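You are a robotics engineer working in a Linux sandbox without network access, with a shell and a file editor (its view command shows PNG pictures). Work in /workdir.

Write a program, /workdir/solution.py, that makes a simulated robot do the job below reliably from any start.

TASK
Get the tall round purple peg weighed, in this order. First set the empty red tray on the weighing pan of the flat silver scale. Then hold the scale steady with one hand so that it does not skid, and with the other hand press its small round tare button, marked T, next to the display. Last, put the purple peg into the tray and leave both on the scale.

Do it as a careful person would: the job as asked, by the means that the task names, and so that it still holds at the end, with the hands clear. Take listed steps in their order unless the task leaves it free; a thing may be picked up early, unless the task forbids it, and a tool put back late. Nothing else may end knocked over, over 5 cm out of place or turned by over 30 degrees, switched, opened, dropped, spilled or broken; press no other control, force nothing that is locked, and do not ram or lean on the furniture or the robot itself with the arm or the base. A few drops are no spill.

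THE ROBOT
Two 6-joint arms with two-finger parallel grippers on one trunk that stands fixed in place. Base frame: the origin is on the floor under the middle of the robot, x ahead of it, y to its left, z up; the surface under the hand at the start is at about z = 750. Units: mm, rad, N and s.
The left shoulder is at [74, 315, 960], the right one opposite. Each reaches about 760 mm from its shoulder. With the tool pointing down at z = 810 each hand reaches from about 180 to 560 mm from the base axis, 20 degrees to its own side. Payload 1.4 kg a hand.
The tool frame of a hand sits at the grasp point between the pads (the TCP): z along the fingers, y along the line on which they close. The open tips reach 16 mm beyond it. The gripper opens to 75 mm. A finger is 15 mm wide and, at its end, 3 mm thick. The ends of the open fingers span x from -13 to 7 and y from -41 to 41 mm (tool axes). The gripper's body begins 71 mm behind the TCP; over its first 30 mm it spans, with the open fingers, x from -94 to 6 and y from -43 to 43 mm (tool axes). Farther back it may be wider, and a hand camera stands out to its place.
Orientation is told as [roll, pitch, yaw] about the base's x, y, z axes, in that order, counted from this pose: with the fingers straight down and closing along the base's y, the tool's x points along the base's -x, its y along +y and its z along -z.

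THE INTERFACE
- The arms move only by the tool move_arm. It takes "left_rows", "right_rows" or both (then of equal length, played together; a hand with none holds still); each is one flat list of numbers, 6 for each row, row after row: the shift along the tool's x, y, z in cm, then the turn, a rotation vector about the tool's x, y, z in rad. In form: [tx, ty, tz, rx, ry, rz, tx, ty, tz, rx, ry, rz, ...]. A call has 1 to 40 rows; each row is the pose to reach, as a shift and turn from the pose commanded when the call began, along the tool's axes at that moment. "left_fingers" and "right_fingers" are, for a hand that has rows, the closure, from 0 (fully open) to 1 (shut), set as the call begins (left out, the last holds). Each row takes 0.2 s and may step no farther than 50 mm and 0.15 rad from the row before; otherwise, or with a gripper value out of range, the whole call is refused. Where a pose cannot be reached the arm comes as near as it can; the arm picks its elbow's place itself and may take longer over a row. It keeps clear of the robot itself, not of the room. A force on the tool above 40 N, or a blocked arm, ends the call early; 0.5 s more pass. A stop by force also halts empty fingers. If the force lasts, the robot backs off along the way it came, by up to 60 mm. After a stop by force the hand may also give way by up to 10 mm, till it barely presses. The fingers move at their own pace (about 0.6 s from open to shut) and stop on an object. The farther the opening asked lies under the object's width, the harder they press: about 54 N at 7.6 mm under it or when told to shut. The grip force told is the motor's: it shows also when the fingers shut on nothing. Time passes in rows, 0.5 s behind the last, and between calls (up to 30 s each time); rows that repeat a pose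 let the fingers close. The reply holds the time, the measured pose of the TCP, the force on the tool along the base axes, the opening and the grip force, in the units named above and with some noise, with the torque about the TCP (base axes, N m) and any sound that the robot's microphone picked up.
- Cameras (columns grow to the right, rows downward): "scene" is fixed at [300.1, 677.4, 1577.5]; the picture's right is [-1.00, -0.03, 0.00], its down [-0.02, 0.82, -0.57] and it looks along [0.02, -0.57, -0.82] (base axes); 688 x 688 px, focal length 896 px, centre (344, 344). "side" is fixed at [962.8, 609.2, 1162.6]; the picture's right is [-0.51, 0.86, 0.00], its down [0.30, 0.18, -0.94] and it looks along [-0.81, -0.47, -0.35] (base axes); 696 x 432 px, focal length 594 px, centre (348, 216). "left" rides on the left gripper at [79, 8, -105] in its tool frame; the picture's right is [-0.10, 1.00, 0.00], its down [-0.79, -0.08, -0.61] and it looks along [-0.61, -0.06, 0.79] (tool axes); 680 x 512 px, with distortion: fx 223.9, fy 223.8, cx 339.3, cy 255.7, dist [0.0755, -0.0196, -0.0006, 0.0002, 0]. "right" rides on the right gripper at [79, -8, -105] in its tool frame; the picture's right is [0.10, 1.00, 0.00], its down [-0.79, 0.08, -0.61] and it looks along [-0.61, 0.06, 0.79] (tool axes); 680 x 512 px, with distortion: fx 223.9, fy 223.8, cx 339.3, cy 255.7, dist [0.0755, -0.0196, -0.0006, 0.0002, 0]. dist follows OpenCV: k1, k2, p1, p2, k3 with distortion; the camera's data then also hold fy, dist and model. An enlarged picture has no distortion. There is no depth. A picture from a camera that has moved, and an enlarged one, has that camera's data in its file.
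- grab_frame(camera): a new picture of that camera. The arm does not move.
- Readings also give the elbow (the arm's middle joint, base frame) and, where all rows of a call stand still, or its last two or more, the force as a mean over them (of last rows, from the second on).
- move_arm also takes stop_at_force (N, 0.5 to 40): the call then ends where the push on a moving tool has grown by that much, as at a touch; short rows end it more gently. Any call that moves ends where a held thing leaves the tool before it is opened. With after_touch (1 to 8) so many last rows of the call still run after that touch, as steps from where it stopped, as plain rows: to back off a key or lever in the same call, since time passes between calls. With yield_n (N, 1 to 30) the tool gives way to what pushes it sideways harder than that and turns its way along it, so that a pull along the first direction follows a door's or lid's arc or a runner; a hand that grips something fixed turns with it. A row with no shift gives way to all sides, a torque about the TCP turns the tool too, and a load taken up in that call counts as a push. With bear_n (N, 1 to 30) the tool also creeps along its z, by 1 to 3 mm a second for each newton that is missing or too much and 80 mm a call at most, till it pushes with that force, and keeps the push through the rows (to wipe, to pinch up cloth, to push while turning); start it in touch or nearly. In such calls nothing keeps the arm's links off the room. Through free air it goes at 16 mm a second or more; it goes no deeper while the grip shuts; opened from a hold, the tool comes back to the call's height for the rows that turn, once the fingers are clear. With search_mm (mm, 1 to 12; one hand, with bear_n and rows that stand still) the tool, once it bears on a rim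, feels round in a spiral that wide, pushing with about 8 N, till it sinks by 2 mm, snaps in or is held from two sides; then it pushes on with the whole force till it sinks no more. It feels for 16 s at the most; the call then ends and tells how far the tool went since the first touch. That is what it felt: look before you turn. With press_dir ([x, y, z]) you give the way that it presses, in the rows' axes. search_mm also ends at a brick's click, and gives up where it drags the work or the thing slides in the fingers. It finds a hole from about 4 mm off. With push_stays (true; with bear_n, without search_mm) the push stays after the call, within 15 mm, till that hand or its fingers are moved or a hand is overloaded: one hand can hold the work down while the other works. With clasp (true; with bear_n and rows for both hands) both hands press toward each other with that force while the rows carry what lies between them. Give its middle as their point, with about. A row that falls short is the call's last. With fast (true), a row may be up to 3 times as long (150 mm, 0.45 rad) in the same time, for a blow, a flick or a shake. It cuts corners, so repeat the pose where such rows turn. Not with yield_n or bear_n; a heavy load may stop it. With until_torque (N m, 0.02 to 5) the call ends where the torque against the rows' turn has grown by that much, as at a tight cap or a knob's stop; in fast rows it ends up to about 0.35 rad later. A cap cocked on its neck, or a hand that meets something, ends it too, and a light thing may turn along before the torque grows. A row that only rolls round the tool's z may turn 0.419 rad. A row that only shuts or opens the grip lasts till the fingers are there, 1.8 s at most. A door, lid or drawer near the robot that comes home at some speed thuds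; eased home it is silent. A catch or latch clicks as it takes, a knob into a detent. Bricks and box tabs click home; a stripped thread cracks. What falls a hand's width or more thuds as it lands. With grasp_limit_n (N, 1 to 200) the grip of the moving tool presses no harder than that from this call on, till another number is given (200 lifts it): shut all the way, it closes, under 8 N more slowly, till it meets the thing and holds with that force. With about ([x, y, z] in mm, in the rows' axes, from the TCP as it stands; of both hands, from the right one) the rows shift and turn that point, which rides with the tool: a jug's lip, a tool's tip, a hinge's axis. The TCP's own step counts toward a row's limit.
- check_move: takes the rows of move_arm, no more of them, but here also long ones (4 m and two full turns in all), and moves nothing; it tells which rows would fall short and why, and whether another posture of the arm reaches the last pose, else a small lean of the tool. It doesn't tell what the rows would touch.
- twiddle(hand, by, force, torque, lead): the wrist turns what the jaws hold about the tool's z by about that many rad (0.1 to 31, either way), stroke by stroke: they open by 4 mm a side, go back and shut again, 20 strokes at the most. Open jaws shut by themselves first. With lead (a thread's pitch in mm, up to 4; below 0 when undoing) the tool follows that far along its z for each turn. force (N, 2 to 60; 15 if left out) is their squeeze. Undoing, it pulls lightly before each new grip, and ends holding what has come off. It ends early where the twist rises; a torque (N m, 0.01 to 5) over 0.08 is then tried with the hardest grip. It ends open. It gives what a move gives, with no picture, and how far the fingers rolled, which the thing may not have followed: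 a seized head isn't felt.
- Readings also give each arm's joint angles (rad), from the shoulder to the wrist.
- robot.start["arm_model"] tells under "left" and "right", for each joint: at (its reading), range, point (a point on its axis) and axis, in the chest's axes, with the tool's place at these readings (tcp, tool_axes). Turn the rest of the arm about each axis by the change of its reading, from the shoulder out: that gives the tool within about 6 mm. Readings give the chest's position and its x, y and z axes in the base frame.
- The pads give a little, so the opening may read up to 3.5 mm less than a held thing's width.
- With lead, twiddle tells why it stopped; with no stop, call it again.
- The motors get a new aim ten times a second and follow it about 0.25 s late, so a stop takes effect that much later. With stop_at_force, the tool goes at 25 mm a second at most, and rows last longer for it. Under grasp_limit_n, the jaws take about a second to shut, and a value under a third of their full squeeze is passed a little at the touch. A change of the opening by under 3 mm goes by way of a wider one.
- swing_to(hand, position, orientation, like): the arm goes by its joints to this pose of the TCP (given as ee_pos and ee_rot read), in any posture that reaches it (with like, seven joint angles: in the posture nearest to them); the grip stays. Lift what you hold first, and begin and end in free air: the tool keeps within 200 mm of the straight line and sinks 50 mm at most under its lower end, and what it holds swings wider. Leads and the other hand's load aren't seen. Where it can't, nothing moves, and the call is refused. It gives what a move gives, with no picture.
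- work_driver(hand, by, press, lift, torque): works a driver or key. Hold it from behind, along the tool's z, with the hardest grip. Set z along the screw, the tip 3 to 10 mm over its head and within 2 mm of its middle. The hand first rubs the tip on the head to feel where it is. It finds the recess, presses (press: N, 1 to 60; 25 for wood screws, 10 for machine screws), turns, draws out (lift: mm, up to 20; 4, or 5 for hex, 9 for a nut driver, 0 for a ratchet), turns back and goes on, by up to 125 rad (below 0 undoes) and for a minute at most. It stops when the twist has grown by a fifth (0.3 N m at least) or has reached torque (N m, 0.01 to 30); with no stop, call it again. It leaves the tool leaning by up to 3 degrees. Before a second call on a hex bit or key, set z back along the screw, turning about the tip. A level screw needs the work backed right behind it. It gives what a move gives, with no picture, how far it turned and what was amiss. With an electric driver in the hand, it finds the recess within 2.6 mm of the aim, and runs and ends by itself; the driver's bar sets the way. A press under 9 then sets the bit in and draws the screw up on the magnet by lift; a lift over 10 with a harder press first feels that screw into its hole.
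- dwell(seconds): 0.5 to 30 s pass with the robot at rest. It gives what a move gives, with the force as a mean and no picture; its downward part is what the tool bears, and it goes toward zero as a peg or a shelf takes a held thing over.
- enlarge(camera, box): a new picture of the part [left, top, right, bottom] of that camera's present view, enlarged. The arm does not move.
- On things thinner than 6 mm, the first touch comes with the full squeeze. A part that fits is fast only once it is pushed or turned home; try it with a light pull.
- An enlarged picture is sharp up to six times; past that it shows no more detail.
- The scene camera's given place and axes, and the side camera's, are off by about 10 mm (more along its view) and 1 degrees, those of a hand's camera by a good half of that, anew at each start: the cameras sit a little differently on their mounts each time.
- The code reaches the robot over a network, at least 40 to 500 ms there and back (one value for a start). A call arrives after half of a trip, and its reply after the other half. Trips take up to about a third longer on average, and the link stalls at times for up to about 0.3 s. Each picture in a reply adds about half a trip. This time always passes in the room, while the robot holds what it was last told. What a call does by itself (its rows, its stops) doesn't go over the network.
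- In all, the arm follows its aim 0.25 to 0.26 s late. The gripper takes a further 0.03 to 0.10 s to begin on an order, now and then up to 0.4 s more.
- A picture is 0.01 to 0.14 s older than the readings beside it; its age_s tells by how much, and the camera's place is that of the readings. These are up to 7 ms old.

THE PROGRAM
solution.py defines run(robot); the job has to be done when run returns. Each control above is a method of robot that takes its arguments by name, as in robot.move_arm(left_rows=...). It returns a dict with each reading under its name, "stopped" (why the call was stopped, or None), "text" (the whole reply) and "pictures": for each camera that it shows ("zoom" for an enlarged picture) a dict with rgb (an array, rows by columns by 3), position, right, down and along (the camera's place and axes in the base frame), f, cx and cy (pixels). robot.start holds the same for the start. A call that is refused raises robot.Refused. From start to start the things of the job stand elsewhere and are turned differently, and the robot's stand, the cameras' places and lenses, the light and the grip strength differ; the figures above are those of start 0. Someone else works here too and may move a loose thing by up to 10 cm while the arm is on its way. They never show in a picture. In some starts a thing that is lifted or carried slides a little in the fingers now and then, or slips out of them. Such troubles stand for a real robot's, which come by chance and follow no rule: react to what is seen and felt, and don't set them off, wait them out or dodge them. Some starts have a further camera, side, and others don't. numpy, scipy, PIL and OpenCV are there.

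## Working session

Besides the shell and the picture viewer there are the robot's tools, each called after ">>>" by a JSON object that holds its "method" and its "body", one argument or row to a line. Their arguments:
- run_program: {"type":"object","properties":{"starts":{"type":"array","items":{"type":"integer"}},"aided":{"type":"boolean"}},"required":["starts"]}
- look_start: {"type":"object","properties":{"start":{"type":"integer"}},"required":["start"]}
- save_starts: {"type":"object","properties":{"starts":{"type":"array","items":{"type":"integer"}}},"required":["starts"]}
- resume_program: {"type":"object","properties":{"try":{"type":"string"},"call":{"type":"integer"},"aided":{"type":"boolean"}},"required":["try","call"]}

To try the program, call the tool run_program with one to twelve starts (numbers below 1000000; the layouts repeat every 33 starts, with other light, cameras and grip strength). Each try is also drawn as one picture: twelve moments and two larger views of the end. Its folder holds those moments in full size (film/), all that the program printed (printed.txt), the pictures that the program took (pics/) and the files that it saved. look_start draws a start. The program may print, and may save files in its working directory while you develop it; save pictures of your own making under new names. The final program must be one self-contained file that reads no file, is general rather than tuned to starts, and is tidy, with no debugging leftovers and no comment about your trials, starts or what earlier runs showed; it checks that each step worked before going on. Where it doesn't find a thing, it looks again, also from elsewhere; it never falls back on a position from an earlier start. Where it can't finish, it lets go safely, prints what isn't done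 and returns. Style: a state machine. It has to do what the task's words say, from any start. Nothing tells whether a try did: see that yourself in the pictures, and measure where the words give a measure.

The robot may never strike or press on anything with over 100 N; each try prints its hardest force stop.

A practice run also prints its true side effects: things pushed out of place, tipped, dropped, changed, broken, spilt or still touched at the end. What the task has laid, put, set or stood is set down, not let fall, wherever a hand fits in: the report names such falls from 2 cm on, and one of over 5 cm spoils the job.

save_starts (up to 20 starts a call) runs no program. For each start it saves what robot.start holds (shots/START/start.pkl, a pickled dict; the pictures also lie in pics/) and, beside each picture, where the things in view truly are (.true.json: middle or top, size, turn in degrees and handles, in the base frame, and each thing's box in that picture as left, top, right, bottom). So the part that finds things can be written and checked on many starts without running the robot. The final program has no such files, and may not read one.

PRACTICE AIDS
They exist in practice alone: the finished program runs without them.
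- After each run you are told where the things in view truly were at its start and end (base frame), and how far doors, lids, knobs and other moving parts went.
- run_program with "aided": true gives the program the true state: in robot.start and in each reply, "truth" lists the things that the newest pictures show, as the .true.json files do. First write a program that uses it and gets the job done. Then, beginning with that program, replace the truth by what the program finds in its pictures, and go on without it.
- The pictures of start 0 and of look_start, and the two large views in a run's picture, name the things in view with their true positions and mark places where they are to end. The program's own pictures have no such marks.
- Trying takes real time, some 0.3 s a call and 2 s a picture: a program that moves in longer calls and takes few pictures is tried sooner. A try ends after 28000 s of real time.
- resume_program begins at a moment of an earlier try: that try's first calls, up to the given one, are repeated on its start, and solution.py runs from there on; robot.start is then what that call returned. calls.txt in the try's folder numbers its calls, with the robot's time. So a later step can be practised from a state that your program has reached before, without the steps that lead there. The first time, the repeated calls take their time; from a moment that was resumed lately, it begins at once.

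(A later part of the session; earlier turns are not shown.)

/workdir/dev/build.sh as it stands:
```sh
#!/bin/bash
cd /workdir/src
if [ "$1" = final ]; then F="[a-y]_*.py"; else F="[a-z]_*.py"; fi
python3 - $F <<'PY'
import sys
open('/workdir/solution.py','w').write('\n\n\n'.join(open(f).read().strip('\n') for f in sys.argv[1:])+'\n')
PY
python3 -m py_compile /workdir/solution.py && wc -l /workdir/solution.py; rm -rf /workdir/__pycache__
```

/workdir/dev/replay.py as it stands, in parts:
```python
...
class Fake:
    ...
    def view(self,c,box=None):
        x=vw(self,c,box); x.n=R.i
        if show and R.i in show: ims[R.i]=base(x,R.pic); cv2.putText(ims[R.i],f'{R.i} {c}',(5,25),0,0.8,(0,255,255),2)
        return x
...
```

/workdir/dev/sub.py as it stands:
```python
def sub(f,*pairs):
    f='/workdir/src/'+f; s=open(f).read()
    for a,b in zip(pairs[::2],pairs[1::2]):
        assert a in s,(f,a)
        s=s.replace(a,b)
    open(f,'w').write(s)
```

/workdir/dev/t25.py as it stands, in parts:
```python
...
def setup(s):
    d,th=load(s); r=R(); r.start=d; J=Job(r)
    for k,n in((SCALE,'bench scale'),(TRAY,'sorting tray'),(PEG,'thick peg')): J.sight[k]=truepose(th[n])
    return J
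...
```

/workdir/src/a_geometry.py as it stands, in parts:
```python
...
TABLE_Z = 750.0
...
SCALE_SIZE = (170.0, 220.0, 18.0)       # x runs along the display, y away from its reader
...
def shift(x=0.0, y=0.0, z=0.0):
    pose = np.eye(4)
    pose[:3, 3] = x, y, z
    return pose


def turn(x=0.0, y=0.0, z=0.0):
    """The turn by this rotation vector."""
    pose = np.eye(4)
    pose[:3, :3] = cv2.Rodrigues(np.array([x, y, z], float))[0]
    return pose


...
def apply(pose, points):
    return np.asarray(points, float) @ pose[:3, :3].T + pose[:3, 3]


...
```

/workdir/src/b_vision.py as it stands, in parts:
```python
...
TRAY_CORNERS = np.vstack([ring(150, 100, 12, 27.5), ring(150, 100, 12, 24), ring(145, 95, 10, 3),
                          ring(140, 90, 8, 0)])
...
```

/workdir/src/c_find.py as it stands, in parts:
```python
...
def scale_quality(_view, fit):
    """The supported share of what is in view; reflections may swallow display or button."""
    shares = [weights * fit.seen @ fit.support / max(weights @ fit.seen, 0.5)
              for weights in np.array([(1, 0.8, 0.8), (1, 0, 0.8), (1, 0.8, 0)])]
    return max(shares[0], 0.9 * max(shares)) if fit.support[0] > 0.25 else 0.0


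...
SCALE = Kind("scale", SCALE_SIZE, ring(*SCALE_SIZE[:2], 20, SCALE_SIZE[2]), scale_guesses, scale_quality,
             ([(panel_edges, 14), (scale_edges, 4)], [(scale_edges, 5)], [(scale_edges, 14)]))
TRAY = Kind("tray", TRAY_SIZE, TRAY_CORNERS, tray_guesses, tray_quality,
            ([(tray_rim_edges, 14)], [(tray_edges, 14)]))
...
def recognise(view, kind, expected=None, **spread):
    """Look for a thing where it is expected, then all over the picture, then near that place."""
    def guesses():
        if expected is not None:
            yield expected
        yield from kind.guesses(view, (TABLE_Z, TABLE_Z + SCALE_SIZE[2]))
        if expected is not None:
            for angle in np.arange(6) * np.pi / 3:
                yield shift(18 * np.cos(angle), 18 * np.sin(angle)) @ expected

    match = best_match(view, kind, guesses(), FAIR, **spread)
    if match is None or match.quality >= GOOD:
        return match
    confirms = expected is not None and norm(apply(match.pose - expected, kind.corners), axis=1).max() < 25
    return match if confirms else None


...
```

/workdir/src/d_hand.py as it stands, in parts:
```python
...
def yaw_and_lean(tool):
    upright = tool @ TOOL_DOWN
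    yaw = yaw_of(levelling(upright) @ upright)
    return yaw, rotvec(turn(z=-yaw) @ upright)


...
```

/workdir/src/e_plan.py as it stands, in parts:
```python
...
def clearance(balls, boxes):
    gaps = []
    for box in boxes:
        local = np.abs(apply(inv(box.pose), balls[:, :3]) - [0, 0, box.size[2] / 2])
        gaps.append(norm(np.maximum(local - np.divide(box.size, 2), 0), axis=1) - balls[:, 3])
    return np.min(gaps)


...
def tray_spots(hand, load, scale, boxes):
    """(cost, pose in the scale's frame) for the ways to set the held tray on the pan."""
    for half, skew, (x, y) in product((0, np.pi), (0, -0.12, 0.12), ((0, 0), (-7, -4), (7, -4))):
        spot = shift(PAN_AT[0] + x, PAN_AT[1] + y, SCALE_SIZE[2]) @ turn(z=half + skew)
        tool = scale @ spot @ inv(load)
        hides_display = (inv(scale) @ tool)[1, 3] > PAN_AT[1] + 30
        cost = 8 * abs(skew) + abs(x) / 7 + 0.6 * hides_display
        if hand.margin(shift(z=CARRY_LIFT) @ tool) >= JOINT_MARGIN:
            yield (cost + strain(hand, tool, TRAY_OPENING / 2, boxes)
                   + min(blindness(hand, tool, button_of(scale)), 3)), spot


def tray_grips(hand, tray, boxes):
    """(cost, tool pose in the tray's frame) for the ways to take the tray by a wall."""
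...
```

```bash
cd /workdir/dev; python3 - <<'E'
from sub import sub
sub('e_plan.py','0.6 * hides_display','2.5 * hides_display',"np.sqrt","np.sqrt") if False else sub('e_plan.py','0.6 * hides_display','2.5 * hides_display')
E
cat > t29.py <<'E'
from t25 import *
rng=np.random.default_rng(int(sys.argv[1])); out=[]
for s in range(33):
    J=setup(s); S=J.sight
    if int(sys.argv[1]):
        for _ in range(50):
            T=shift(*rng.uniform(-70,70,2))@S[TRAY]@turn(z=rng.uniform(-.5,.5))
            if clearance(np.c_[apply(T,TRAY_CORNERS),np.zeros(len(TRAY_CORNERS))],S.boxes(but=TRAY))>15: S[TRAY]=T; break
    tray,scale,boxes=S[TRAY],S[SCALE],S.boxes(but=TRAY); op=[]
    for hand in J.hands:
        for cost,grip in tray_grips(hand,tray,boxes):
            on,spot=min(tray_spots(hand,inv(grip),scale,boxes),key=lambda o:o[0],default=(20,np.eye(4))); op.append((cost+min(on,20)+(hand is J.right),cost,hand,grip,spot))
    if not op: out.append(f'{s}:NONE'); continue
    c,c0,h,g,sp=min(op,key=lambda o:o[0]); t=sp@g
    a=yaw_and_lean(tray@g)[0]; b=yaw_and_lean(scale@t)[0]
    out.append(f"{s}:{h.side[0]}{c:.1f}{' SHORT' if abs(g[0,3])>50 else ''}{' HID' if t[1,3]>48 else ''}{' FAR' if norm((tray@g)[:2,3])>norm(tray[:2,3])+25 else ''} t{b-a:.1f}")
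print(' | '.join(out))
E
python3 t29.py 0; python3 t29.py 1
```

```text
0:l0.0 t-0.4 | 1:l0.0 t-0.5 | 2:l0.0 t0.7 | 3:l0.0 t-0.9 | 4:l0.0 t-0.4 | 5:l0.0 t-1.7 | 6:l0.0 t-1.1 | 7:l0.0 t-1.6 | 8:l0.1 t-0.4 | 9:l0.1 t-2.0 | 10:l0.4 t-1.2 | 11:l0.0 t0.1 | 12:l0.3 t-1.7 | 13:l0.0 t-1.1 | 14:l0.0 t-2.5 | 15:l0.1 t-2.1 | 16:l0.0 t-0.6 | 17:l0.0 t0.1 | 18:l0.0 t-2.0 | 19:l0.0 t-0.1 | 20:l0.8 t-2.7 | 21:l0.5 t-2.7 | 22:l0.0 t0.0 | 23:l0.0 t0.6 | 24:l0.0 t-1.7 | 25:l0.1 t-0.5 | 26:l0.5 t-2.5 | 27:l0.0 t-0.3 | 28:l0.0 t-0.3 | 29:l0.5 t-1.5 | 30:l0.0 t-0.4 | 31:l0.0 t0.5 | 32:l0.0 t-0.7
0:l0.3 t-0.0 | 1:l0.0 t-0.5 | 2:l0.0 t0.6 | 3:l0.0 t-1.0 | 4:l0.0 t-0.2 | 5:l0.0 t-1.6 | 6:l1.0 t-1.3 | 7:l0.0 t-2.1 | 8:l0.5 t-0.5 | 9:l0.4 t0.6 | 10:l0.7 t-1.3 | 11:l0.0 t-0.3 | 12:l0.2 t-1.7 | 13:l0.0 t-1.4 | 14:l0.1 t0.3 | 15:l0.4 t-2.3 | 16:l0.0 t-0.8 | 17:l0.0 t-0.2 | 18:l0.2 t-2.3 | 19:l0.0 t-0.1 | 20:l1.0 t-2.8 | 21:l0.2 t-2.5 | 22:l0.0 t-0.3 | 23:l0.0 t0.5 | 24:l0.0 t-2.1 | 25:l0.5 t-0.6 | 26:l0.2 t-2.2 | 27:l0.0 t-0.6 | 28:l0.0 t-0.1 | 29:l0.5 t-1.4 | 30:l0.0 t-0.3 | 31:l0.0 t0.6 | 32:l0.0 t-0.6
```

```bash
cd /workdir/dev; grep -v ' peg q' /tmp/o.txt | grep -B8 -A9 'stops 15 mm' | cut -c1-130; grep -v ' peg q' /tmp/o.txt | grep -m1 -A9 '== put_back' | cut -c1-130; ./build.sh
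```

```text
== set_tray tilt [[-1.9, 1.4, -5.1], [0.0, 0.0, 0.0]]
== put_back tilt [[-1.9, 1.4, -5.1], [0.0, 0.0, 0.0]]
341 481s l n4 d[-36 -14  30]  -> [ 307 -103  824] F[-4  4  0] w2.1 
342 484s l n4 d[26 -2 34] {'stop_at_force': 18} -> [ 305 -102  795] F[ 2 -1  6] w2.1 
343 485s l n2 d[5 8 3] {'stop_at_force': 18} -> [ 307 -104  794] F[-4  5  6] w2.1 
344 487s l n2 d[ 8 -9 11] {'stop_at_force': 18} -> [ 306 -105  793] F[ 3  0 10] w2.1 
345 489s l n6 d[0 0 0] {'bear_n': 2} -> [ 305 -106  794] F[1 2 8] w2.1 
346 491s l n6 d[0 0 0] {'bear_n': 4} -> [ 305 -106  794] F[1 1 7] w2.1 
put_back: the tray stops 15 mm over its place
== recover tilt [[-1.9, 1.4, -5.1], [0.0, 0.0, 0.0]]
== survey tilt [[-1.9, 1.4, -5.1], [0.0, 0.0, 0.0]]
355 499s l n4 d[-27  -1 -35]  -> [298 -96 802] F[ 1  0 -3] w2.1 
356 501s l n3 d[-16   8 -19]  -> [ 309 -106  827] F[ 0 -2 -2] w2.1 
357 505s l n17 d[159 -29 -98]  -> [352  76 825] F[ 3 -2 -2] w2.1 
358 509s l n17 d[ 52  99 -44]  -> [355 195 821] F[-1  1  1] w2.1 
359 512s r n9 d[-76 206 -19]  -> [ 374 -128  981] F[ 0 -1  0] w75.0 
364 518s r n8 d[ -66 -175   42]  -> [ 452 -302  960] F[-2  2  0] w75.0 
369 524s r n10 d[ 188  101 -131]  -> [ 226 -203  992] F[1 0 0] w75.0 
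== put_back tilt [[-2.0, 2.6, -5.0], [0.0, 0.0, 0.0]]
140 191s l n7 d[ 56 -86 -18]  -> [452 120 824] F[-5  4 -1] w2.1 
141 194s l n4 d[ 3  3 43] {'stop_at_force': 18} -> [451 125 787] F[0 0 2] w2.1 
142 196s l n6 d[0 0 0] {'bear_n': 2} -> [451 126 776] F[-1  1  3] w2.1 
143 198s l n3 d[0 0 0] {'left_fingers': 0.55} -> [450 126 772] F[-1  1  2] w34.2 
144 200s l n4 d[ -2  -6 -73]  -> [447 111 830] F[-2  0 -1] w34.2 
== recover tilt [[-2.0, 2.6, -5.0], [0.0, 0.0, 0.0]]
145 202s l n4 d[-13   8 -58]  -> [448 110 888] F[ 1 -1 -1] w34.2 
146 203s l n3 d[0 0 0] {'left_fingers': 0.0} -> [448 110 890] F[ 0  0 -2] w75.0 
== survey tilt [[-2.0, 2.6, -5.0], [0.0, 0.0, 0.0]]
1456 /workdir/solution.py
```

```bash
cd /workdir/dev; grep ' scale q' /tmp/o.txt | awk '{gsub(/[\[\]]/," "); if (($5-295)^2+($6+20)^2>40^2) print}' | cut -c1-100; grep -B12 'scale is somewhere' /tmp/o.txt | grep -v ' peg q' | cut -c1-110
```

```text
      pic340 left scale q0.74   205 -369  750  yaw72 lean0.03
332 463s l n3 d[-1 -3 45] {'stop_at_force': 18} -> [354 199 778] F[-3  1  2] w42.0 
      pic333 left tray q0.97 [383 164 750] yaw40 lean0.00
334 466s l n3 d[0 0 0] {'left_fingers': 1.0} -> [356 197 778] F[-1  1  2] w2.1 
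335 467s l n3 d[0 0 0] {'left_fingers': 1.0} -> [357 197 779] F[-1  0  1] w2.1 
336 469s l n4 d[-29  -9 -42]  -> [351 200 822] F[ 1  0 -3] w2.1 
      pic337 left tray q0.99 [381 162 793] yaw40 lean0.03 LOAD [ 18.1 -44.5  24.2]
== set_tray tilt [[-1.9, 1.4, -5.1], [0.0, 0.0, 0.0]]
338 474s l n17 d[ 54 -86 -18]  -> [369  97 823] F[-3  2  0] w2.1 
339 478s l n17 d[ -53 -146   51]  -> [340 -65 828] F[-4  3  0] w2.1 
      pic340 left tray q0.95 [294 -44 799] yaw-113 lean0.01 LOAD [ 18.2 -45.9  24.4]
      pic340 left scale q0.74 [ 205 -369  750] yaw72 lean0.03
set_tray: the scale is somewhere else
```

```bash
cd /workdir/dev; python3 replay.py 012_start20 "[340]" >/dev/null; python3 -c "
import cv2; im=cv2.imread('m.png')[:,:476]; cv2.imwrite('m.png',cv2.resize(im,None,fx=1.6,fy=1.6))"
```

```text
(no output)
```

View /workdir/dev/m.png

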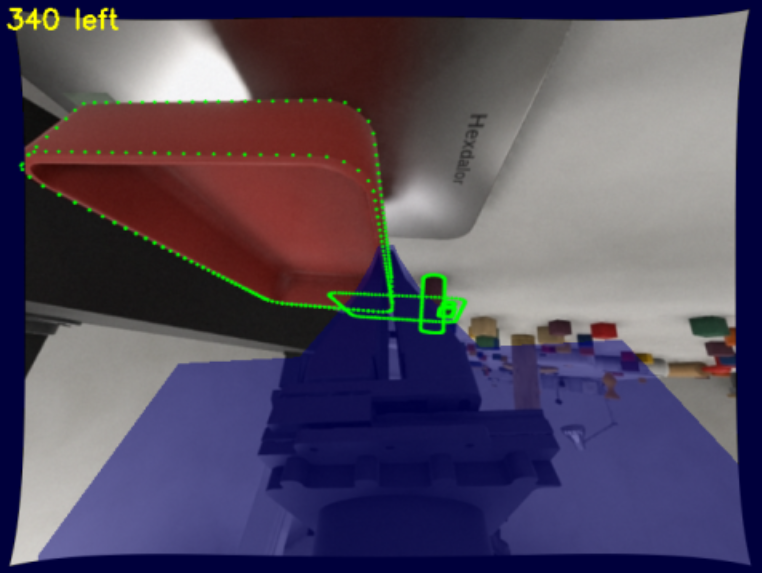

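```bash
cd /workdir/dev; python3 - <<'E'
from sub import sub
sub('c_find.py','''        yield from kind.guesses(view, (TABLE_Z, TABLE_Z + SCALE_SIZE[2]))
''','''        for guess in kind.guesses(view, (TABLE_Z, TABLE_Z + SCALE_SIZE[2])):
            ray = view.camera[:3, 3] - guess[:3, 3]
            if ray[2] > 0.3 * norm(ray) and (expected is None or norm((guess - expected)[:2, 3]) < 200):
                yield guess
''','''    """Look for a thing where it is expected, then all over the picture, then near that place."""''',
'''    """Look for a thing where it is expected, then farther off, then just beside that place."""''',
'if fit.support[0] > 0.25 else 0.0','if fit.support[0] > 0.25 and fit.seen[0] > 0.12 else 0.0')
E
./build.sh
```

```text
1459 /workdir/solution.py
```

>>> {"method": "run_program", "body": {
  "starts": [20,23,24,25,26,27,29,30,31,32]
}}

```text
start 20: the program ran to its end; ended at 156 s after 94 calls; force stops 0; side effects: none; picture: runs/013_start20/film.png
truly, at the start (base frame, mm): sorting tray middle [406.0, 258.0, 764.0], turned -140.0 degrees; bench scale pan top [315.0, -18.0, 768.0], turned -112.0 degrees; bench scale middle [298.0, -11.0, 759.0], turned -112.0 degrees; bench scale tare button middle [198.0, -29.0, 769.0], slid to -0.0 (shut 0.0, open 2.0); thick peg middle [308.0, -247.0, 785.0], turned -52.0 degrees; cube middle [296.0, -363.0, 762.0], turned -26.0 degrees
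truly, at the end (base frame, mm): sorting tray middle [314.0, -18.0, 782.0], turned 68.0 degrees; bench scale pan top [315.0, -18.0, 768.0], turned -112.0 degrees; bench scale middle [298.0, -11.0, 759.0], turned -112.0 degrees; bench scale tare button middle [198.0, -30.0, 769.0], slid to -0.0 (shut 0.0, open 2.0); thick peg middle [315.0, -20.0, 807.0], turned -52.0 degrees; cube middle [296.0, -363.0, 762.0], turned -26.0 degrees; cube middle [345.0, -483.0, 797.0], turned -44.0 degrees; plain wooden block middle [345.0, -477.0, 767.0], turned -63.0 degrees; cube middle [225.0, -460.0, 762.0], turned -82.0 degrees; cube middle [267.0, -518.0, 762.0], turned -63.0 degrees; cube middle [351.0, -569.0, 787.0], turned -56.0 degrees; cube middle [471.0, -493.0, 762.0], turned -28.0 degrees; cube middle [316.0, -571.0, 762.0], turned -90.0 degrees; cube middle [350.0, -570.0, 762.0], turned -60.0 degrees; plain wooden block middle [462.0, -552.0, 767.0], turned -61.0 degrees; cube middle [207.0, -611.0, 762.0], turned -105.0 degrees
truly, parts that move: bench scale tare button slides from 0 (shut) to 2 (open) mm: -0 at the start, -0 to 2 on the way, -0 at the end; dial turns from 0 (shut) to 355 (open) degrees: 0 at the start, 0 to 0 on the way, 0 at the end
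Done: the peg stands in the tray on the tared scale.
calls 95 cpu 11

start 23: the program ran to its end; ended at 127 s after 92 calls; force stops 0; side effects: none; picture: runs/013_start23/film.png
truly, at the start (base frame, mm): sorting tray middle [395.0, 283.0, 764.0], turned 97.0 degrees; bench scale pan top [444.0, 37.0, 768.0], turned -48.0 degrees; bench scale middle [431.0, 25.0, 759.0], turned -48.0 degrees; bench scale tare button middle [404.0, -74.0, 769.0], slid to -0.0 (shut 0.0, open 2.0); thick peg middle [353.0, -240.0, 785.0], turned -139.0 degrees; cube middle [296.0, -313.0, 762.0], turned -26.0 degrees; cube middle [225.0, -410.0, 762.0], turned -82.0 degrees; cube middle [345.0, -433.0, 797.0], turned -44.0 degrees; plain wooden block middle [345.0, -427.0, 767.0], turned -63.0 degrees
truly, at the end (base frame, mm): sorting tray middle [447.0, 37.0, 782.0], turned 132.0 degrees; bench scale pan top [444.0, 37.0, 768.0], turned -48.0 degrees; bench scale middle [431.0, 25.0, 759.0], turned -48.0 degrees; bench scale tare button middle [404.0, -74.0, 769.0], slid to -0.0 (shut 0.0, open 2.0); thick peg middle [450.0, 41.0, 807.0], turned -139.0 degrees; cube middle [345.0, -433.0, 797.0], turned -44.0 degrees; cube middle [296.0, -313.0, 762.0], turned -26.0 degrees; plain wooden block middle [345.0, -427.0, 767.0], turned -63.0 degrees; cube middle [225.0, -410.0, 762.0], turned -82.0 degrees; cube middle [267.0, -468.0, 762.0], turned -63.0 degrees; cube middle [351.0, -519.0, 787.0], turned -56.0 degrees; cube middle [316.0, -521.0, 762.0], turned -90.0 degrees; cube middle [350.0, -520.0, 762.0], turned -60.0 degrees; cube middle [471.0, -443.0, 762.0], turned -28.0 degrees; plain wooden block middle [462.0, -502.0, 767.0], turned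 -61.0 degrees; white cylinder cap middle [415.0, -611.0, 977.0], turned -70.0 degrees
truly, parts that move: bench scale tare button slides from 0 (shut) to 2 (open) mm: -0 at the start, -0 to 2 on the way, -0 at the end; dial turns from 0 (shut) to 355 (open) degrees: 0 at the start, 0 to 0 on the way, 0 at the end
Done: the peg stands in the tray on the tared scale.
calls 93 cpu 7

start 24: the program ran to its end; ended at 111 s after 92 calls; force stops 0; side effects: none; picture: runs/013_start24/film.png
truly, at the start (base frame, mm): sorting tray middle [515.0, 320.0, 764.0], turned 10.0 degrees; bench scale pan top [408.0, -2.0, 768.0], turned -86.0 degrees; bench scale middle [390.0, -3.0, 759.0], turned -86.0 degrees; bench scale tare button middle [308.0, -63.0, 769.0], slid to -0.0 (shut 0.0, open 2.0); thick peg middle [428.0, -138.0, 785.0], turned 148.0 degrees; dial middle [320.0, 620.0, 798.0], turned to 0.0 degrees (shut 0.0, open 355.0); kitchen timer middle [320.0, 620.0, 767.0], turned -80.0 degrees; small spray bottle trigger middle [610.0, 649.0, 930.0], turned to -0.0 degrees (shut 0.0, open 20.0); cube middle [346.0, -413.0, 762.0], turned -26.0 degrees; small spray bottle middle [620.0, 620.0, 862.0], turned -70.0 degrees
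truly, at the end (base frame, mm): sorting tray middle [408.0, -2.0, 782.0], turned -86.0 degrees; bench scale pan top [408.0, -2.0, 768.0], turned -86.0 degrees; bench scale middle [390.0, -3.0, 759.0], turned -86.0 degrees; bench scale tare button middle [308.0, -64.0, 769.0], slid to -0.0 (shut 0.0, open 2.0); thick peg middle [410.0, -2.0, 807.0], turned 147.0 degrees; cube middle [346.0, -413.0, 762.0], turned -26.0 degrees; cube middle [275.0, -511.0, 762.0], turned -82.0 degrees; cube middle [395.0, -533.0, 797.0], turned -44.0 degrees; plain wooden block middle [395.0, -527.0, 767.0], turned -63.0 degrees; cube middle [316.0, -568.0, 762.0], turned -64.0 degrees; dial middle [320.0, 620.0, 798.0], turned to 0.0 degrees (shut 0.0, open 355.0); kitchen timer middle [320.0, 620.0, 767.0], turned -80.0 degrees; cube middle [401.0, -619.0, 787.0], turned -56.0 degrees; cube middle [366.0, -621.0, 762.0], turned -90.0 degrees; cube middle [521.0, -543.0, 762.0], turned -28.0 degrees; cube middle [400.0, -620.0, 762.0], turned -60.0 degrees
truly, parts that move: bench scale tare button slides from 0 (shut) to 2 (open) mm: -0 at the start, -0 to 2 on the way, -0 at the end; dial turns from 0 (shut) to 355 (open) degrees: 0 at the start, 0 to 0 on the way, 0 at the end; small spray bottle trigger turns from 0 (shut) to 20 (open) degrees: -0 at the start, -0 to -0 on the way, -0 at the end
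Done: the peg stands in the tray on the tared scale.
calls 93 cpu 9

start 25: the program ran to its end; ended at 119 s after 94 calls; force stops 0; side effects: none; picture: runs/013_start25/film.png
truly, at the start (base frame, mm): sorting tray middle [637.0, 202.0, 764.0], turned -74.0 degrees; bench scale pan top [441.0, -6.0, 768.0], turned -101.0 degrees; bench scale middle [423.0, -2.0, 759.0], turned -101.0 degrees; bench scale tare button middle [328.0, -39.0, 769.0], slid to -0.0 (shut 0.0, open 2.0); thick peg middle [275.0, -152.0, 785.0], turned 103.0 degrees; cube middle [346.0, -363.0, 762.0], turned -26.0 degrees; cube middle [275.0, -461.0, 762.0], turned -82.0 degrees; cube middle [395.0, -483.0, 797.0], turned -44.0 degrees; plain wooden block middle [395.0, -477.0, 767.0], turned -63.0 degrees; cube middle [316.0, -518.0, 762.0], turned -64.0 degrees
truly, at the end (base frame, mm): sorting tray middle [442.0, -4.0, 782.0], turned -101.0 degrees; bench scale pan top [441.0, -6.0, 768.0], turned -101.0 degrees; bench scale middle [423.0, -2.0, 759.0], turned -101.0 degrees; bench scale tare button middle [328.0, -40.0, 769.0], slid to -0.0 (shut 0.0, open 2.0); thick peg middle [442.0, -2.0, 807.0], turned 103.0 degrees; cube middle [346.0, -363.0, 762.0], turned -26.0 degrees; cube middle [275.0, -461.0, 762.0], turned -82.0 degrees; cube middle [395.0, -483.0, 797.0], turned -44.0 degrees; plain wooden block middle [395.0, -477.0, 767.0], turned -63.0 degrees; cube middle [316.0, -518.0, 762.0], turned -64.0 degrees; cube middle [401.0, -569.0, 787.0], turned -56.0 degrees; cube middle [366.0, -571.0, 762.0], turned -90.0 degrees; cube middle [400.0, -570.0, 762.0], turned -60.0 degrees; cube middle [521.0, -493.0, 762.0], turned -28.0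 degrees; cube middle [257.0, -612.0, 762.0], turned -105.0 degrees; plain wooden block middle [512.0, -552.0, 767.0], turned -61.0 degrees
truly, parts that move: bench scale tare button slides from 0 (shut) to 2 (open) mm: -0 at the start, -0 to 2 on the way, -0 at the end; dial turns from 0 (shut) to 355 (open) degrees: 0 at the start, 0 to 0 on the way, 0 at the end
Done: the peg stands in the tray on the tared scale.
calls 95 cpu 8

start 26: the program ran to its end; ended at 131 s after 98 calls; force stops 0; side effects: none; picture: runs/013_start26/film.png
truly, at the start (base frame, mm): sorting tray middle [507.0, 259.0, 764.0], turned 37.0 degrees; bench scale pan top [495.0, -116.0, 768.0], turned -104.0 degrees; bench scale middle [478.0, -111.0, 759.0], turned -104.0 degrees; bench scale tare button middle [381.0, -143.0, 769.0], slid to -0.0 (shut 0.0, open 2.0); thick peg middle [290.0, -326.0, 785.0], turned -56.0 degrees; dial middle [320.0, 620.0, 798.0], turned to 0.0 degrees (shut 0.0, open 355.0); kitchen timer middle [320.0, 620.0, 767.0], turned -80.0 degrees; cube middle [346.0, -413.0, 762.0], turned -26.0 degrees; small spray bottle trigger middle [610.0, 649.0, 930.0], turned to -0.0 degrees (shut 0.0, open 20.0); small spray bottle middle [620.0, 620.0, 862.0], turned -70.0 degrees; sponge middle [640.0, 460.0, 766.0]; cube middle [275.0, -511.0, 762.0], turned -82.0 degrees; cube middle [395.0, -533.0, 797.0], turned -44.0 degrees
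truly, at the end (base frame, mm): sorting tray middle [497.0, -113.0, 782.0], turned -104.0 degrees; bench scale pan top [495.0, -116.0, 768.0], turned -104.0 degrees; bench scale middle [478.0, -111.0, 759.0], turned -104.0 degrees; bench scale tare button middle [381.0, -143.0, 769.0], slid to -0.0 (shut 0.0, open 2.0); thick peg middle [496.0, -114.0, 807.0], turned -55.0 degrees; cube middle [346.0, -413.0, 762.0], turned -26.0 degrees; cube middle [275.0, -511.0, 762.0], turned -82.0 degrees; cube middle [395.0, -533.0, 797.0], turned -44.0 degrees; plain wooden block middle [395.0, -527.0, 767.0], turned -63.0 degrees; cube middle [316.0, -568.0, 762.0], turned -64.0 degrees; dial middle [320.0, 620.0, 798.0], turned to 0.0 degrees (shut 0.0, open 355.0); kitchen timer middle [320.0, 620.0, 767.0], turned -80.0 degrees; cube middle [401.0, -619.0, 787.0], turned -56.0 degrees; cube middle [366.0, -621.0, 762.0], turned -90.0 degrees; cube middle [400.0, -620.0, 762.0], turned -60.0 degrees; cube middle [521.0, -543.0, 762.0], turned -28.0 degrees
truly, parts that move: bench scale tare button slides from 0 (shut) to 2 (open) mm: -0 at the start, -0 to 2 on the way, -0 at the end; dial turns from 0 (shut) to 355 (open) degrees: 0 at the start, 0 to 0 on the way, 0 at the end; small spray bottle trigger turns from 0 (shut) to 20 (open) degrees: -0 at the start, -0 to -0 on the way, -0 at the end
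Done: the peg stands in the tray on the tared scale.
calls 99 cpu 8

start 27: the program ran to its end; ended at 122 s after 90 calls; force stops 0; side effects: none; picture: runs/013_start27/film.png
truly, at the start (base frame, mm): sorting tray middle [378.0, 313.0, 764.0], turned -72.0 degrees; bench scale pan top [376.0, 0.0, 768.0], turned -90.0 degrees; bench scale middle [358.0, 0.0, 759.0], turned -90.0 degrees; bench scale tare button middle [272.0, -56.0, 769.0], slid to -0.0 (shut 0.0, open 2.0); thick peg middle [305.0, -167.0, 785.0], turned -69.0 degrees; cube middle [296.0, -363.0, 762.0], turned -26.0 degrees; sponge middle [590.0, 510.0, 766.0]; measuring beaker middle [710.0, 350.0, 800.0], turned -90.0 degrees
truly, at the end (base frame, mm): sorting tray middle [377.0, -2.0, 782.0], turned -89.0 degrees; bench scale pan top [376.0, 0.0, 768.0], turned -90.0 degrees; bench scale middle [358.0, 0.0, 759.0], turned -90.0 degrees; bench scale tare button middle [272.0, -56.0, 769.0], slid to -0.0 (shut 0.0, open 2.0); thick peg middle [379.0, -2.0, 807.0], turned -69.0 degrees; cube middle [296.0, -363.0, 762.0], turned -26.0 degrees; cube middle [345.0, -483.0, 797.0], turned -44.0 degrees; plain wooden block middle [345.0, -477.0, 767.0], turned -63.0 degrees; cube middle [225.0, -461.0, 762.0], turned -82.0 degrees; cube middle [266.0, -518.0, 762.0], turned -64.0 degrees; cube middle [351.0, -569.0, 787.0], turned -56.0 degrees; cube middle [471.0, -493.0, 762.0], turned -28.0 degrees; cube middle [316.0, -571.0, 762.0], turned -90.0 degrees; cube middle [350.0, -570.0, 762.0], turned -60.0 degrees; plain wooden block middle [462.0, -552.0, 767.0], turned -61.0 degrees; cube middle [207.0, -612.0, 762.0], turned -105.0 degrees
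truly, parts that move: bench scale tare button slides from 0 (shut) to 2 (open) mm: -0 at the start, -0 to 2 on the way, -0 at the end; dial turns from 0 (shut) to 355 (open) degrees: 0 at the start, 0 to 0 on the way, 0 at the end
Done: the peg stands in the tray on the tared scale.
calls 91 cpu 7

start 29: the program ran to its end; ended at 255 s after 171 calls; force stops 0; side effects: none; picture: runs/013_start29/film.png
truly, at the start (base frame, mm): sorting tray middle [538.0, 172.0, 764.0], turned -169.0 degrees; bench scale pan top [569.0, -60.0, 768.0], turned -75.0 degrees; bench scale middle [552.0, -65.0, 759.0], turned -75.0 degrees; bench scale tare button middle [484.0, -141.0, 769.0], slid to -0.0 (shut 0.0, open 2.0); thick peg middle [258.0, -289.0, 785.0], turned 86.0 degrees; dial middle [320.0, 620.0, 798.0], turned to 0.0 degrees (shut 0.0, open 355.0); kitchen timer middle [320.0, 620.0, 767.0], turned -80.0 degrees; cube middle [346.0, -413.0, 762.0], turned -26.0 degrees; cube middle [395.0, -533.0, 797.0], turned -44.0 degrees; cube middle [275.0, -511.0, 762.0], turned -82.0 degrees; plain wooden block middle [395.0, -527.0, 767.0], turned -63.0 degrees; small spray bottle trigger middle [610.0, 649.0, 930.0], turned to -0.0 degrees (shut 0.0, open 20.0); small spray bottle middle [620.0, 620.0, 862.0], turned -70.0 degrees; cube middle [316.0, -568.0, 762.0], turned -64.0 degrees; sponge middle [640.0, 460.0, 766.0]; cube middle [521.0, -543.0, 762.0], turned -28.0 degrees
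truly, at the end (base frame, mm): sorting tray middle [576.0, -56.0, 782.0], turned 106.0 degrees; bench scale pan top [569.0, -60.0, 768.0], turned -75.0 degrees; bench scale middle [552.0, -65.0, 759.0], turned -75.0 degrees; bench scale tare button middle [484.0, -141.0, 769.0], slid to -0.0 (shut 0.0, open 2.0); thick peg middle [585.0, -53.0, 807.0], turned 92.0 degrees; cube middle [346.0, -413.0, 762.0], turned -26.0 degrees; cube middle [275.0, -511.0, 762.0], turned -82.0 degrees; cube middle [395.0, -533.0, 797.0], turned -44.0 degrees; plain wooden block middle [395.0, -527.0, 767.0], turned -63.0 degrees; cube middle [316.0, -568.0, 762.0], turned -64.0 degrees; dial middle [320.0, 620.0, 798.0], turned to 0.0 degrees (shut 0.0, open 355.0); kitchen timer middle [320.0, 620.0, 767.0], turned -80.0 degrees; cube middle [401.0, -619.0, 787.0], turned -56.0 degrees; cube middle [366.0, -621.0, 762.0], turned -90.0 degrees; cube middle [521.0, -543.0, 762.0], turned -28.0 degrees; cube middle [400.0, -620.0, 762.0], turned -60.0 degrees
truly, parts that move: bench scale tare button slides from 0 (shut) to 2 (open) mm: -0 at the start, -0 to 2 on the way, -0 at the end; dial turns from 0 (shut) to 355 (open) degrees: 0 at the start, 0 to 0 on the way, 0 at the end; small spray bottle trigger turns from 0 (shut) to 20 (open) degrees: -0 at the start, -0 to -0 on the way, -0 at the end
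grasp_tray: the tray is somewhere else
Done: the peg stands in the tray on the tared scale.
calls 172 cpu 15

start 30: the program ran to its end; ended at 112 s after 93 calls; force stops 0; side effects: none; picture: runs/013_start30/film.png
truly, at the start (base frame, mm): sorting tray middle [400.0, 231.0, 764.0], turned 94.0 degrees; bench scale pan top [452.0, -88.0, 768.0], turned -108.0 degrees; bench scale middle [435.0, -82.0, 759.0], turned -108.0 degrees; bench scale tare button middle [336.0, -108.0, 769.0], slid to -0.0 (shut 0.0, open 2.0); thick peg middle [345.0, -297.0, 785.0], turned -123.0 degrees; dial middle [320.0, 620.0, 798.0], turned to 0.0 degrees (shut 0.0, open 355.0); kitchen timer middle [320.0, 620.0, 767.0], turned -80.0 degrees; small spray bottle trigger middle [610.0, 649.0, 930.0], turned to -0.0 degrees (shut 0.0, open 20.0); cube middle [346.0, -413.0, 762.0], turned -26.0 degrees; small spray bottle middle [620.0, 620.0, 862.0], turned -70.0 degrees; sponge middle [640.0, 460.0, 766.0]
truly, at the end (base frame, mm): sorting tray middle [454.0, -88.0, 782.0], turned 72.0 degrees; bench scale pan top [452.0, -88.0, 768.0], turned -108.0 degrees; bench scale middle [435.0, -82.0, 759.0], turned -108.0 degrees; bench scale tare button middle [336.0, -108.0, 769.0], slid to -0.0 (shut 0.0, open 2.0); thick peg middle [461.0, -86.0, 807.0], turned -123.0 degrees; cube middle [346.0, -413.0, 762.0], turned -26.0 degrees; cube middle [275.0, -511.0, 762.0], turned -82.0 degrees; cube middle [395.0, -533.0, 797.0], turned -44.0 degrees; plain wooden block middle [395.0, -527.0, 767.0], turned -63.0 degrees; cube middle [316.0, -568.0, 762.0], turned -64.0 degrees; cube middle [401.0, -619.0, 787.0], turned -56.0 degrees; cube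 middle [366.0, -621.0, 762.0], turned -90.0 degrees; cube middle [400.0, -620.0, 762.0], turned -60.0 degrees; cube middle [521.0, -543.0, 762.0], turned -28.0 degrees; cube middle [257.0, -662.0, 762.0], turned -105.0 degrees; plain wooden block middle [512.0, -602.0, 767.0], turned -61.0 degrees
truly, parts that move: bench scale tare button slides from 0 (shut) to 2 (open) mm: -0 at the start, -0 to 2 on the way, -0 at the end; dial turns from 0 (shut) to 355 (open) degrees: 0 at the start, 0 to 0 on the way, 0 at the end; small spray bottle trigger turns from 0 (shut) to 20 (open) degrees: -0 at the start, -0 to -0 on the way, -0 at the end
Done: the peg stands in the tray on the tared scale.
calls 94 cpu 8

start 31: the program ran to its end; ended at 121 s after 94 calls; force stops 0; side effects: none; picture: runs/013_start31/film.png
truly, at the start (base frame, mm): sorting tray middle [582.0, 195.0, 764.0], turned 95.0 degrees; bench scale pan top [405.0, -64.0, 768.0], turned -57.0 degrees; bench scale middle [390.0, -74.0, 759.0], turned -57.0 degrees; bench scale tare button middle [348.0, -167.0, 769.0], slid to -0.0 (shut 0.0, open 2.0); thick peg middle [415.0, -282.0, 785.0], turned 15.0 degrees; dial middle [270.0, 620.0, 798.0], turned to 0.0 degrees (shut 0.0, open 355.0); kitchen timer middle [270.0, 620.0, 767.0], turned -80.0 degrees; small spray bottle trigger middle [560.0, 649.0, 930.0], turned to -0.0 degrees (shut 0.0, open 20.0); small spray bottle middle [570.0, 620.0, 862.0], turned -70.0 degrees; sponge middle [590.0, 460.0, 766.0]; cube middle [296.0, -413.0, 762.0], turned -26.0 degrees
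truly, at the end (base frame, mm): sorting tray middle [406.0, -65.0, 782.0], turned 123.0 degrees; bench scale pan top [405.0, -64.0, 768.0], turned -57.0 degrees; bench scale middle [390.0, -74.0, 759.0], turned -57.0 degrees; bench scale tare button middle [349.0, -168.0, 769.0], slid to -0.0 (shut 0.0, open 2.0); thick peg middle [407.0, -64.0, 807.0], turned 14.0 degrees; cube middle [296.0, -413.0, 762.0], turned -26.0 degrees; cube middle [345.0, -533.0, 797.0], turned -44.0 degrees; cube middle [225.0, -511.0, 762.0], turned -82.0 degrees; plain wooden block middle [345.0, -527.0, 767.0], turned -63.0 degrees; cube middle [266.0, -568.0, 762.0], turned -64.0 degrees; cube middle [471.0, -543.0, 762.0], turned -28.0 degrees; dial middle [270.0, 620.0, 798.0], turned to 0.0 degrees (shut 0.0, open 355.0); cube middle [351.0, -619.0, 787.0], turned -56.0 degrees; cube middle [316.0, -621.0, 762.0], turned -90.0 degrees; cube middle [350.0, -620.0, 762.0], turned -60.0 degrees; kitchen timer middle [270.0, 620.0, 767.0], turned -80.0 degrees
truly, parts that move: bench scale tare button slides from 0 (shut) to 2 (open) mm: -0 at the start, -0 to 2 on the way, -0 at the end; dial turns from 0 (shut) to 355 (open) degrees: 0 at the start, 0 to 0 on the way, 0 at the end; small spray bottle trigger turns from 0 (shut) to 20 (open) degrees: -0 at the start, -0 to -0 on the way, -0 at the end
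Done: the peg stands in the tray on the tared scale.
calls 95 cpu 7

start 32: the program ran to its end; ended at 136 s after 97 calls; force stops 0; side effects: none; picture: runs/013_start32/film.png
truly, at the start (base frame, mm): sorting tray middle [363.0, 396.0, 764.0], turned -33.0 degrees; bench scale pan top [397.0, 59.0, 768.0], turned -72.0 degrees; bench scale middle [380.0, 53.0, 759.0], turned -72.0 degrees; bench scale tare button middle [316.0, -26.0, 769.0], slid to -0.0 (shut 0.0, open 2.0); thick peg middle [246.0, -220.0, 785.0], turned 109.0 degrees; cube middle [296.0, -313.0, 762.0], turned -26.0 degrees; sponge middle [590.0, 560.0, 766.0]; measuring beaker middle [710.0, 400.0, 800.0], turned -90.0 degrees; cube middle [225.0, -410.0, 762.0], turned -82.0 degrees; cube middle [345.0, -433.0, 797.0], turned -44.0 degrees; kitchen timer middle [270.0, 720.0, 767.0], turned -80.0 degrees; plain wooden block middle [345.0, -427.0, 767.0], turned -63.0 degrees
truly, at the end (base frame, mm): sorting tray middle [398.0, 58.0, 782.0], turned -72.0 degrees; bench scale pan top [397.0, 59.0, 768.0], turned -72.0 degrees; bench scale middle [380.0, 53.0, 759.0], turned -72.0 degrees; bench scale tare button middle [316.0, -26.0, 769.0], slid to -0.0 (shut 0.0, open 2.0); thick peg middle [398.0, 58.0, 807.0], turned 107.0 degrees; cube middle [296.0, -313.0, 762.0], turned -26.0 degrees; cube middle [345.0, -433.0, 797.0], turned -44.0 degrees; plain wooden block middle [345.0, -427.0, 767.0], turned -63.0 degrees; cube middle [225.0, -410.0, 762.0], turned -82.0 degrees; cube middle [267.0, -468.0, 762.0], turned -63.0 degrees; cube middle [351.0, -519.0, 787.0], turned -56.0 degrees; cube middle [316.0, -521.0, 762.0], turned -90.0 degrees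; cube middle [350.0, -520.0, 762.0], turned -60.0 degrees; cube middle [471.0, -443.0, 762.0], turned -28.0 degrees; plain wooden block middle [462.0, -502.0, 767.0], turned -61.0 degrees; white cylinder cap middle [415.0, -611.0, 977.0], turned -70.0 degrees
truly, parts that move: bench scale tare button slides from 0 (shut) to 2 (open) mm: -0 at the start, -0 to 2 on the way, -0 at the end; dial turns from 0 (shut) to 355 (open) degrees: 0 at the start, 0 to 0 on the way, 0 at the end
Done: the peg stands in the tray on the tared scale.
calls 98 cpu 8
```

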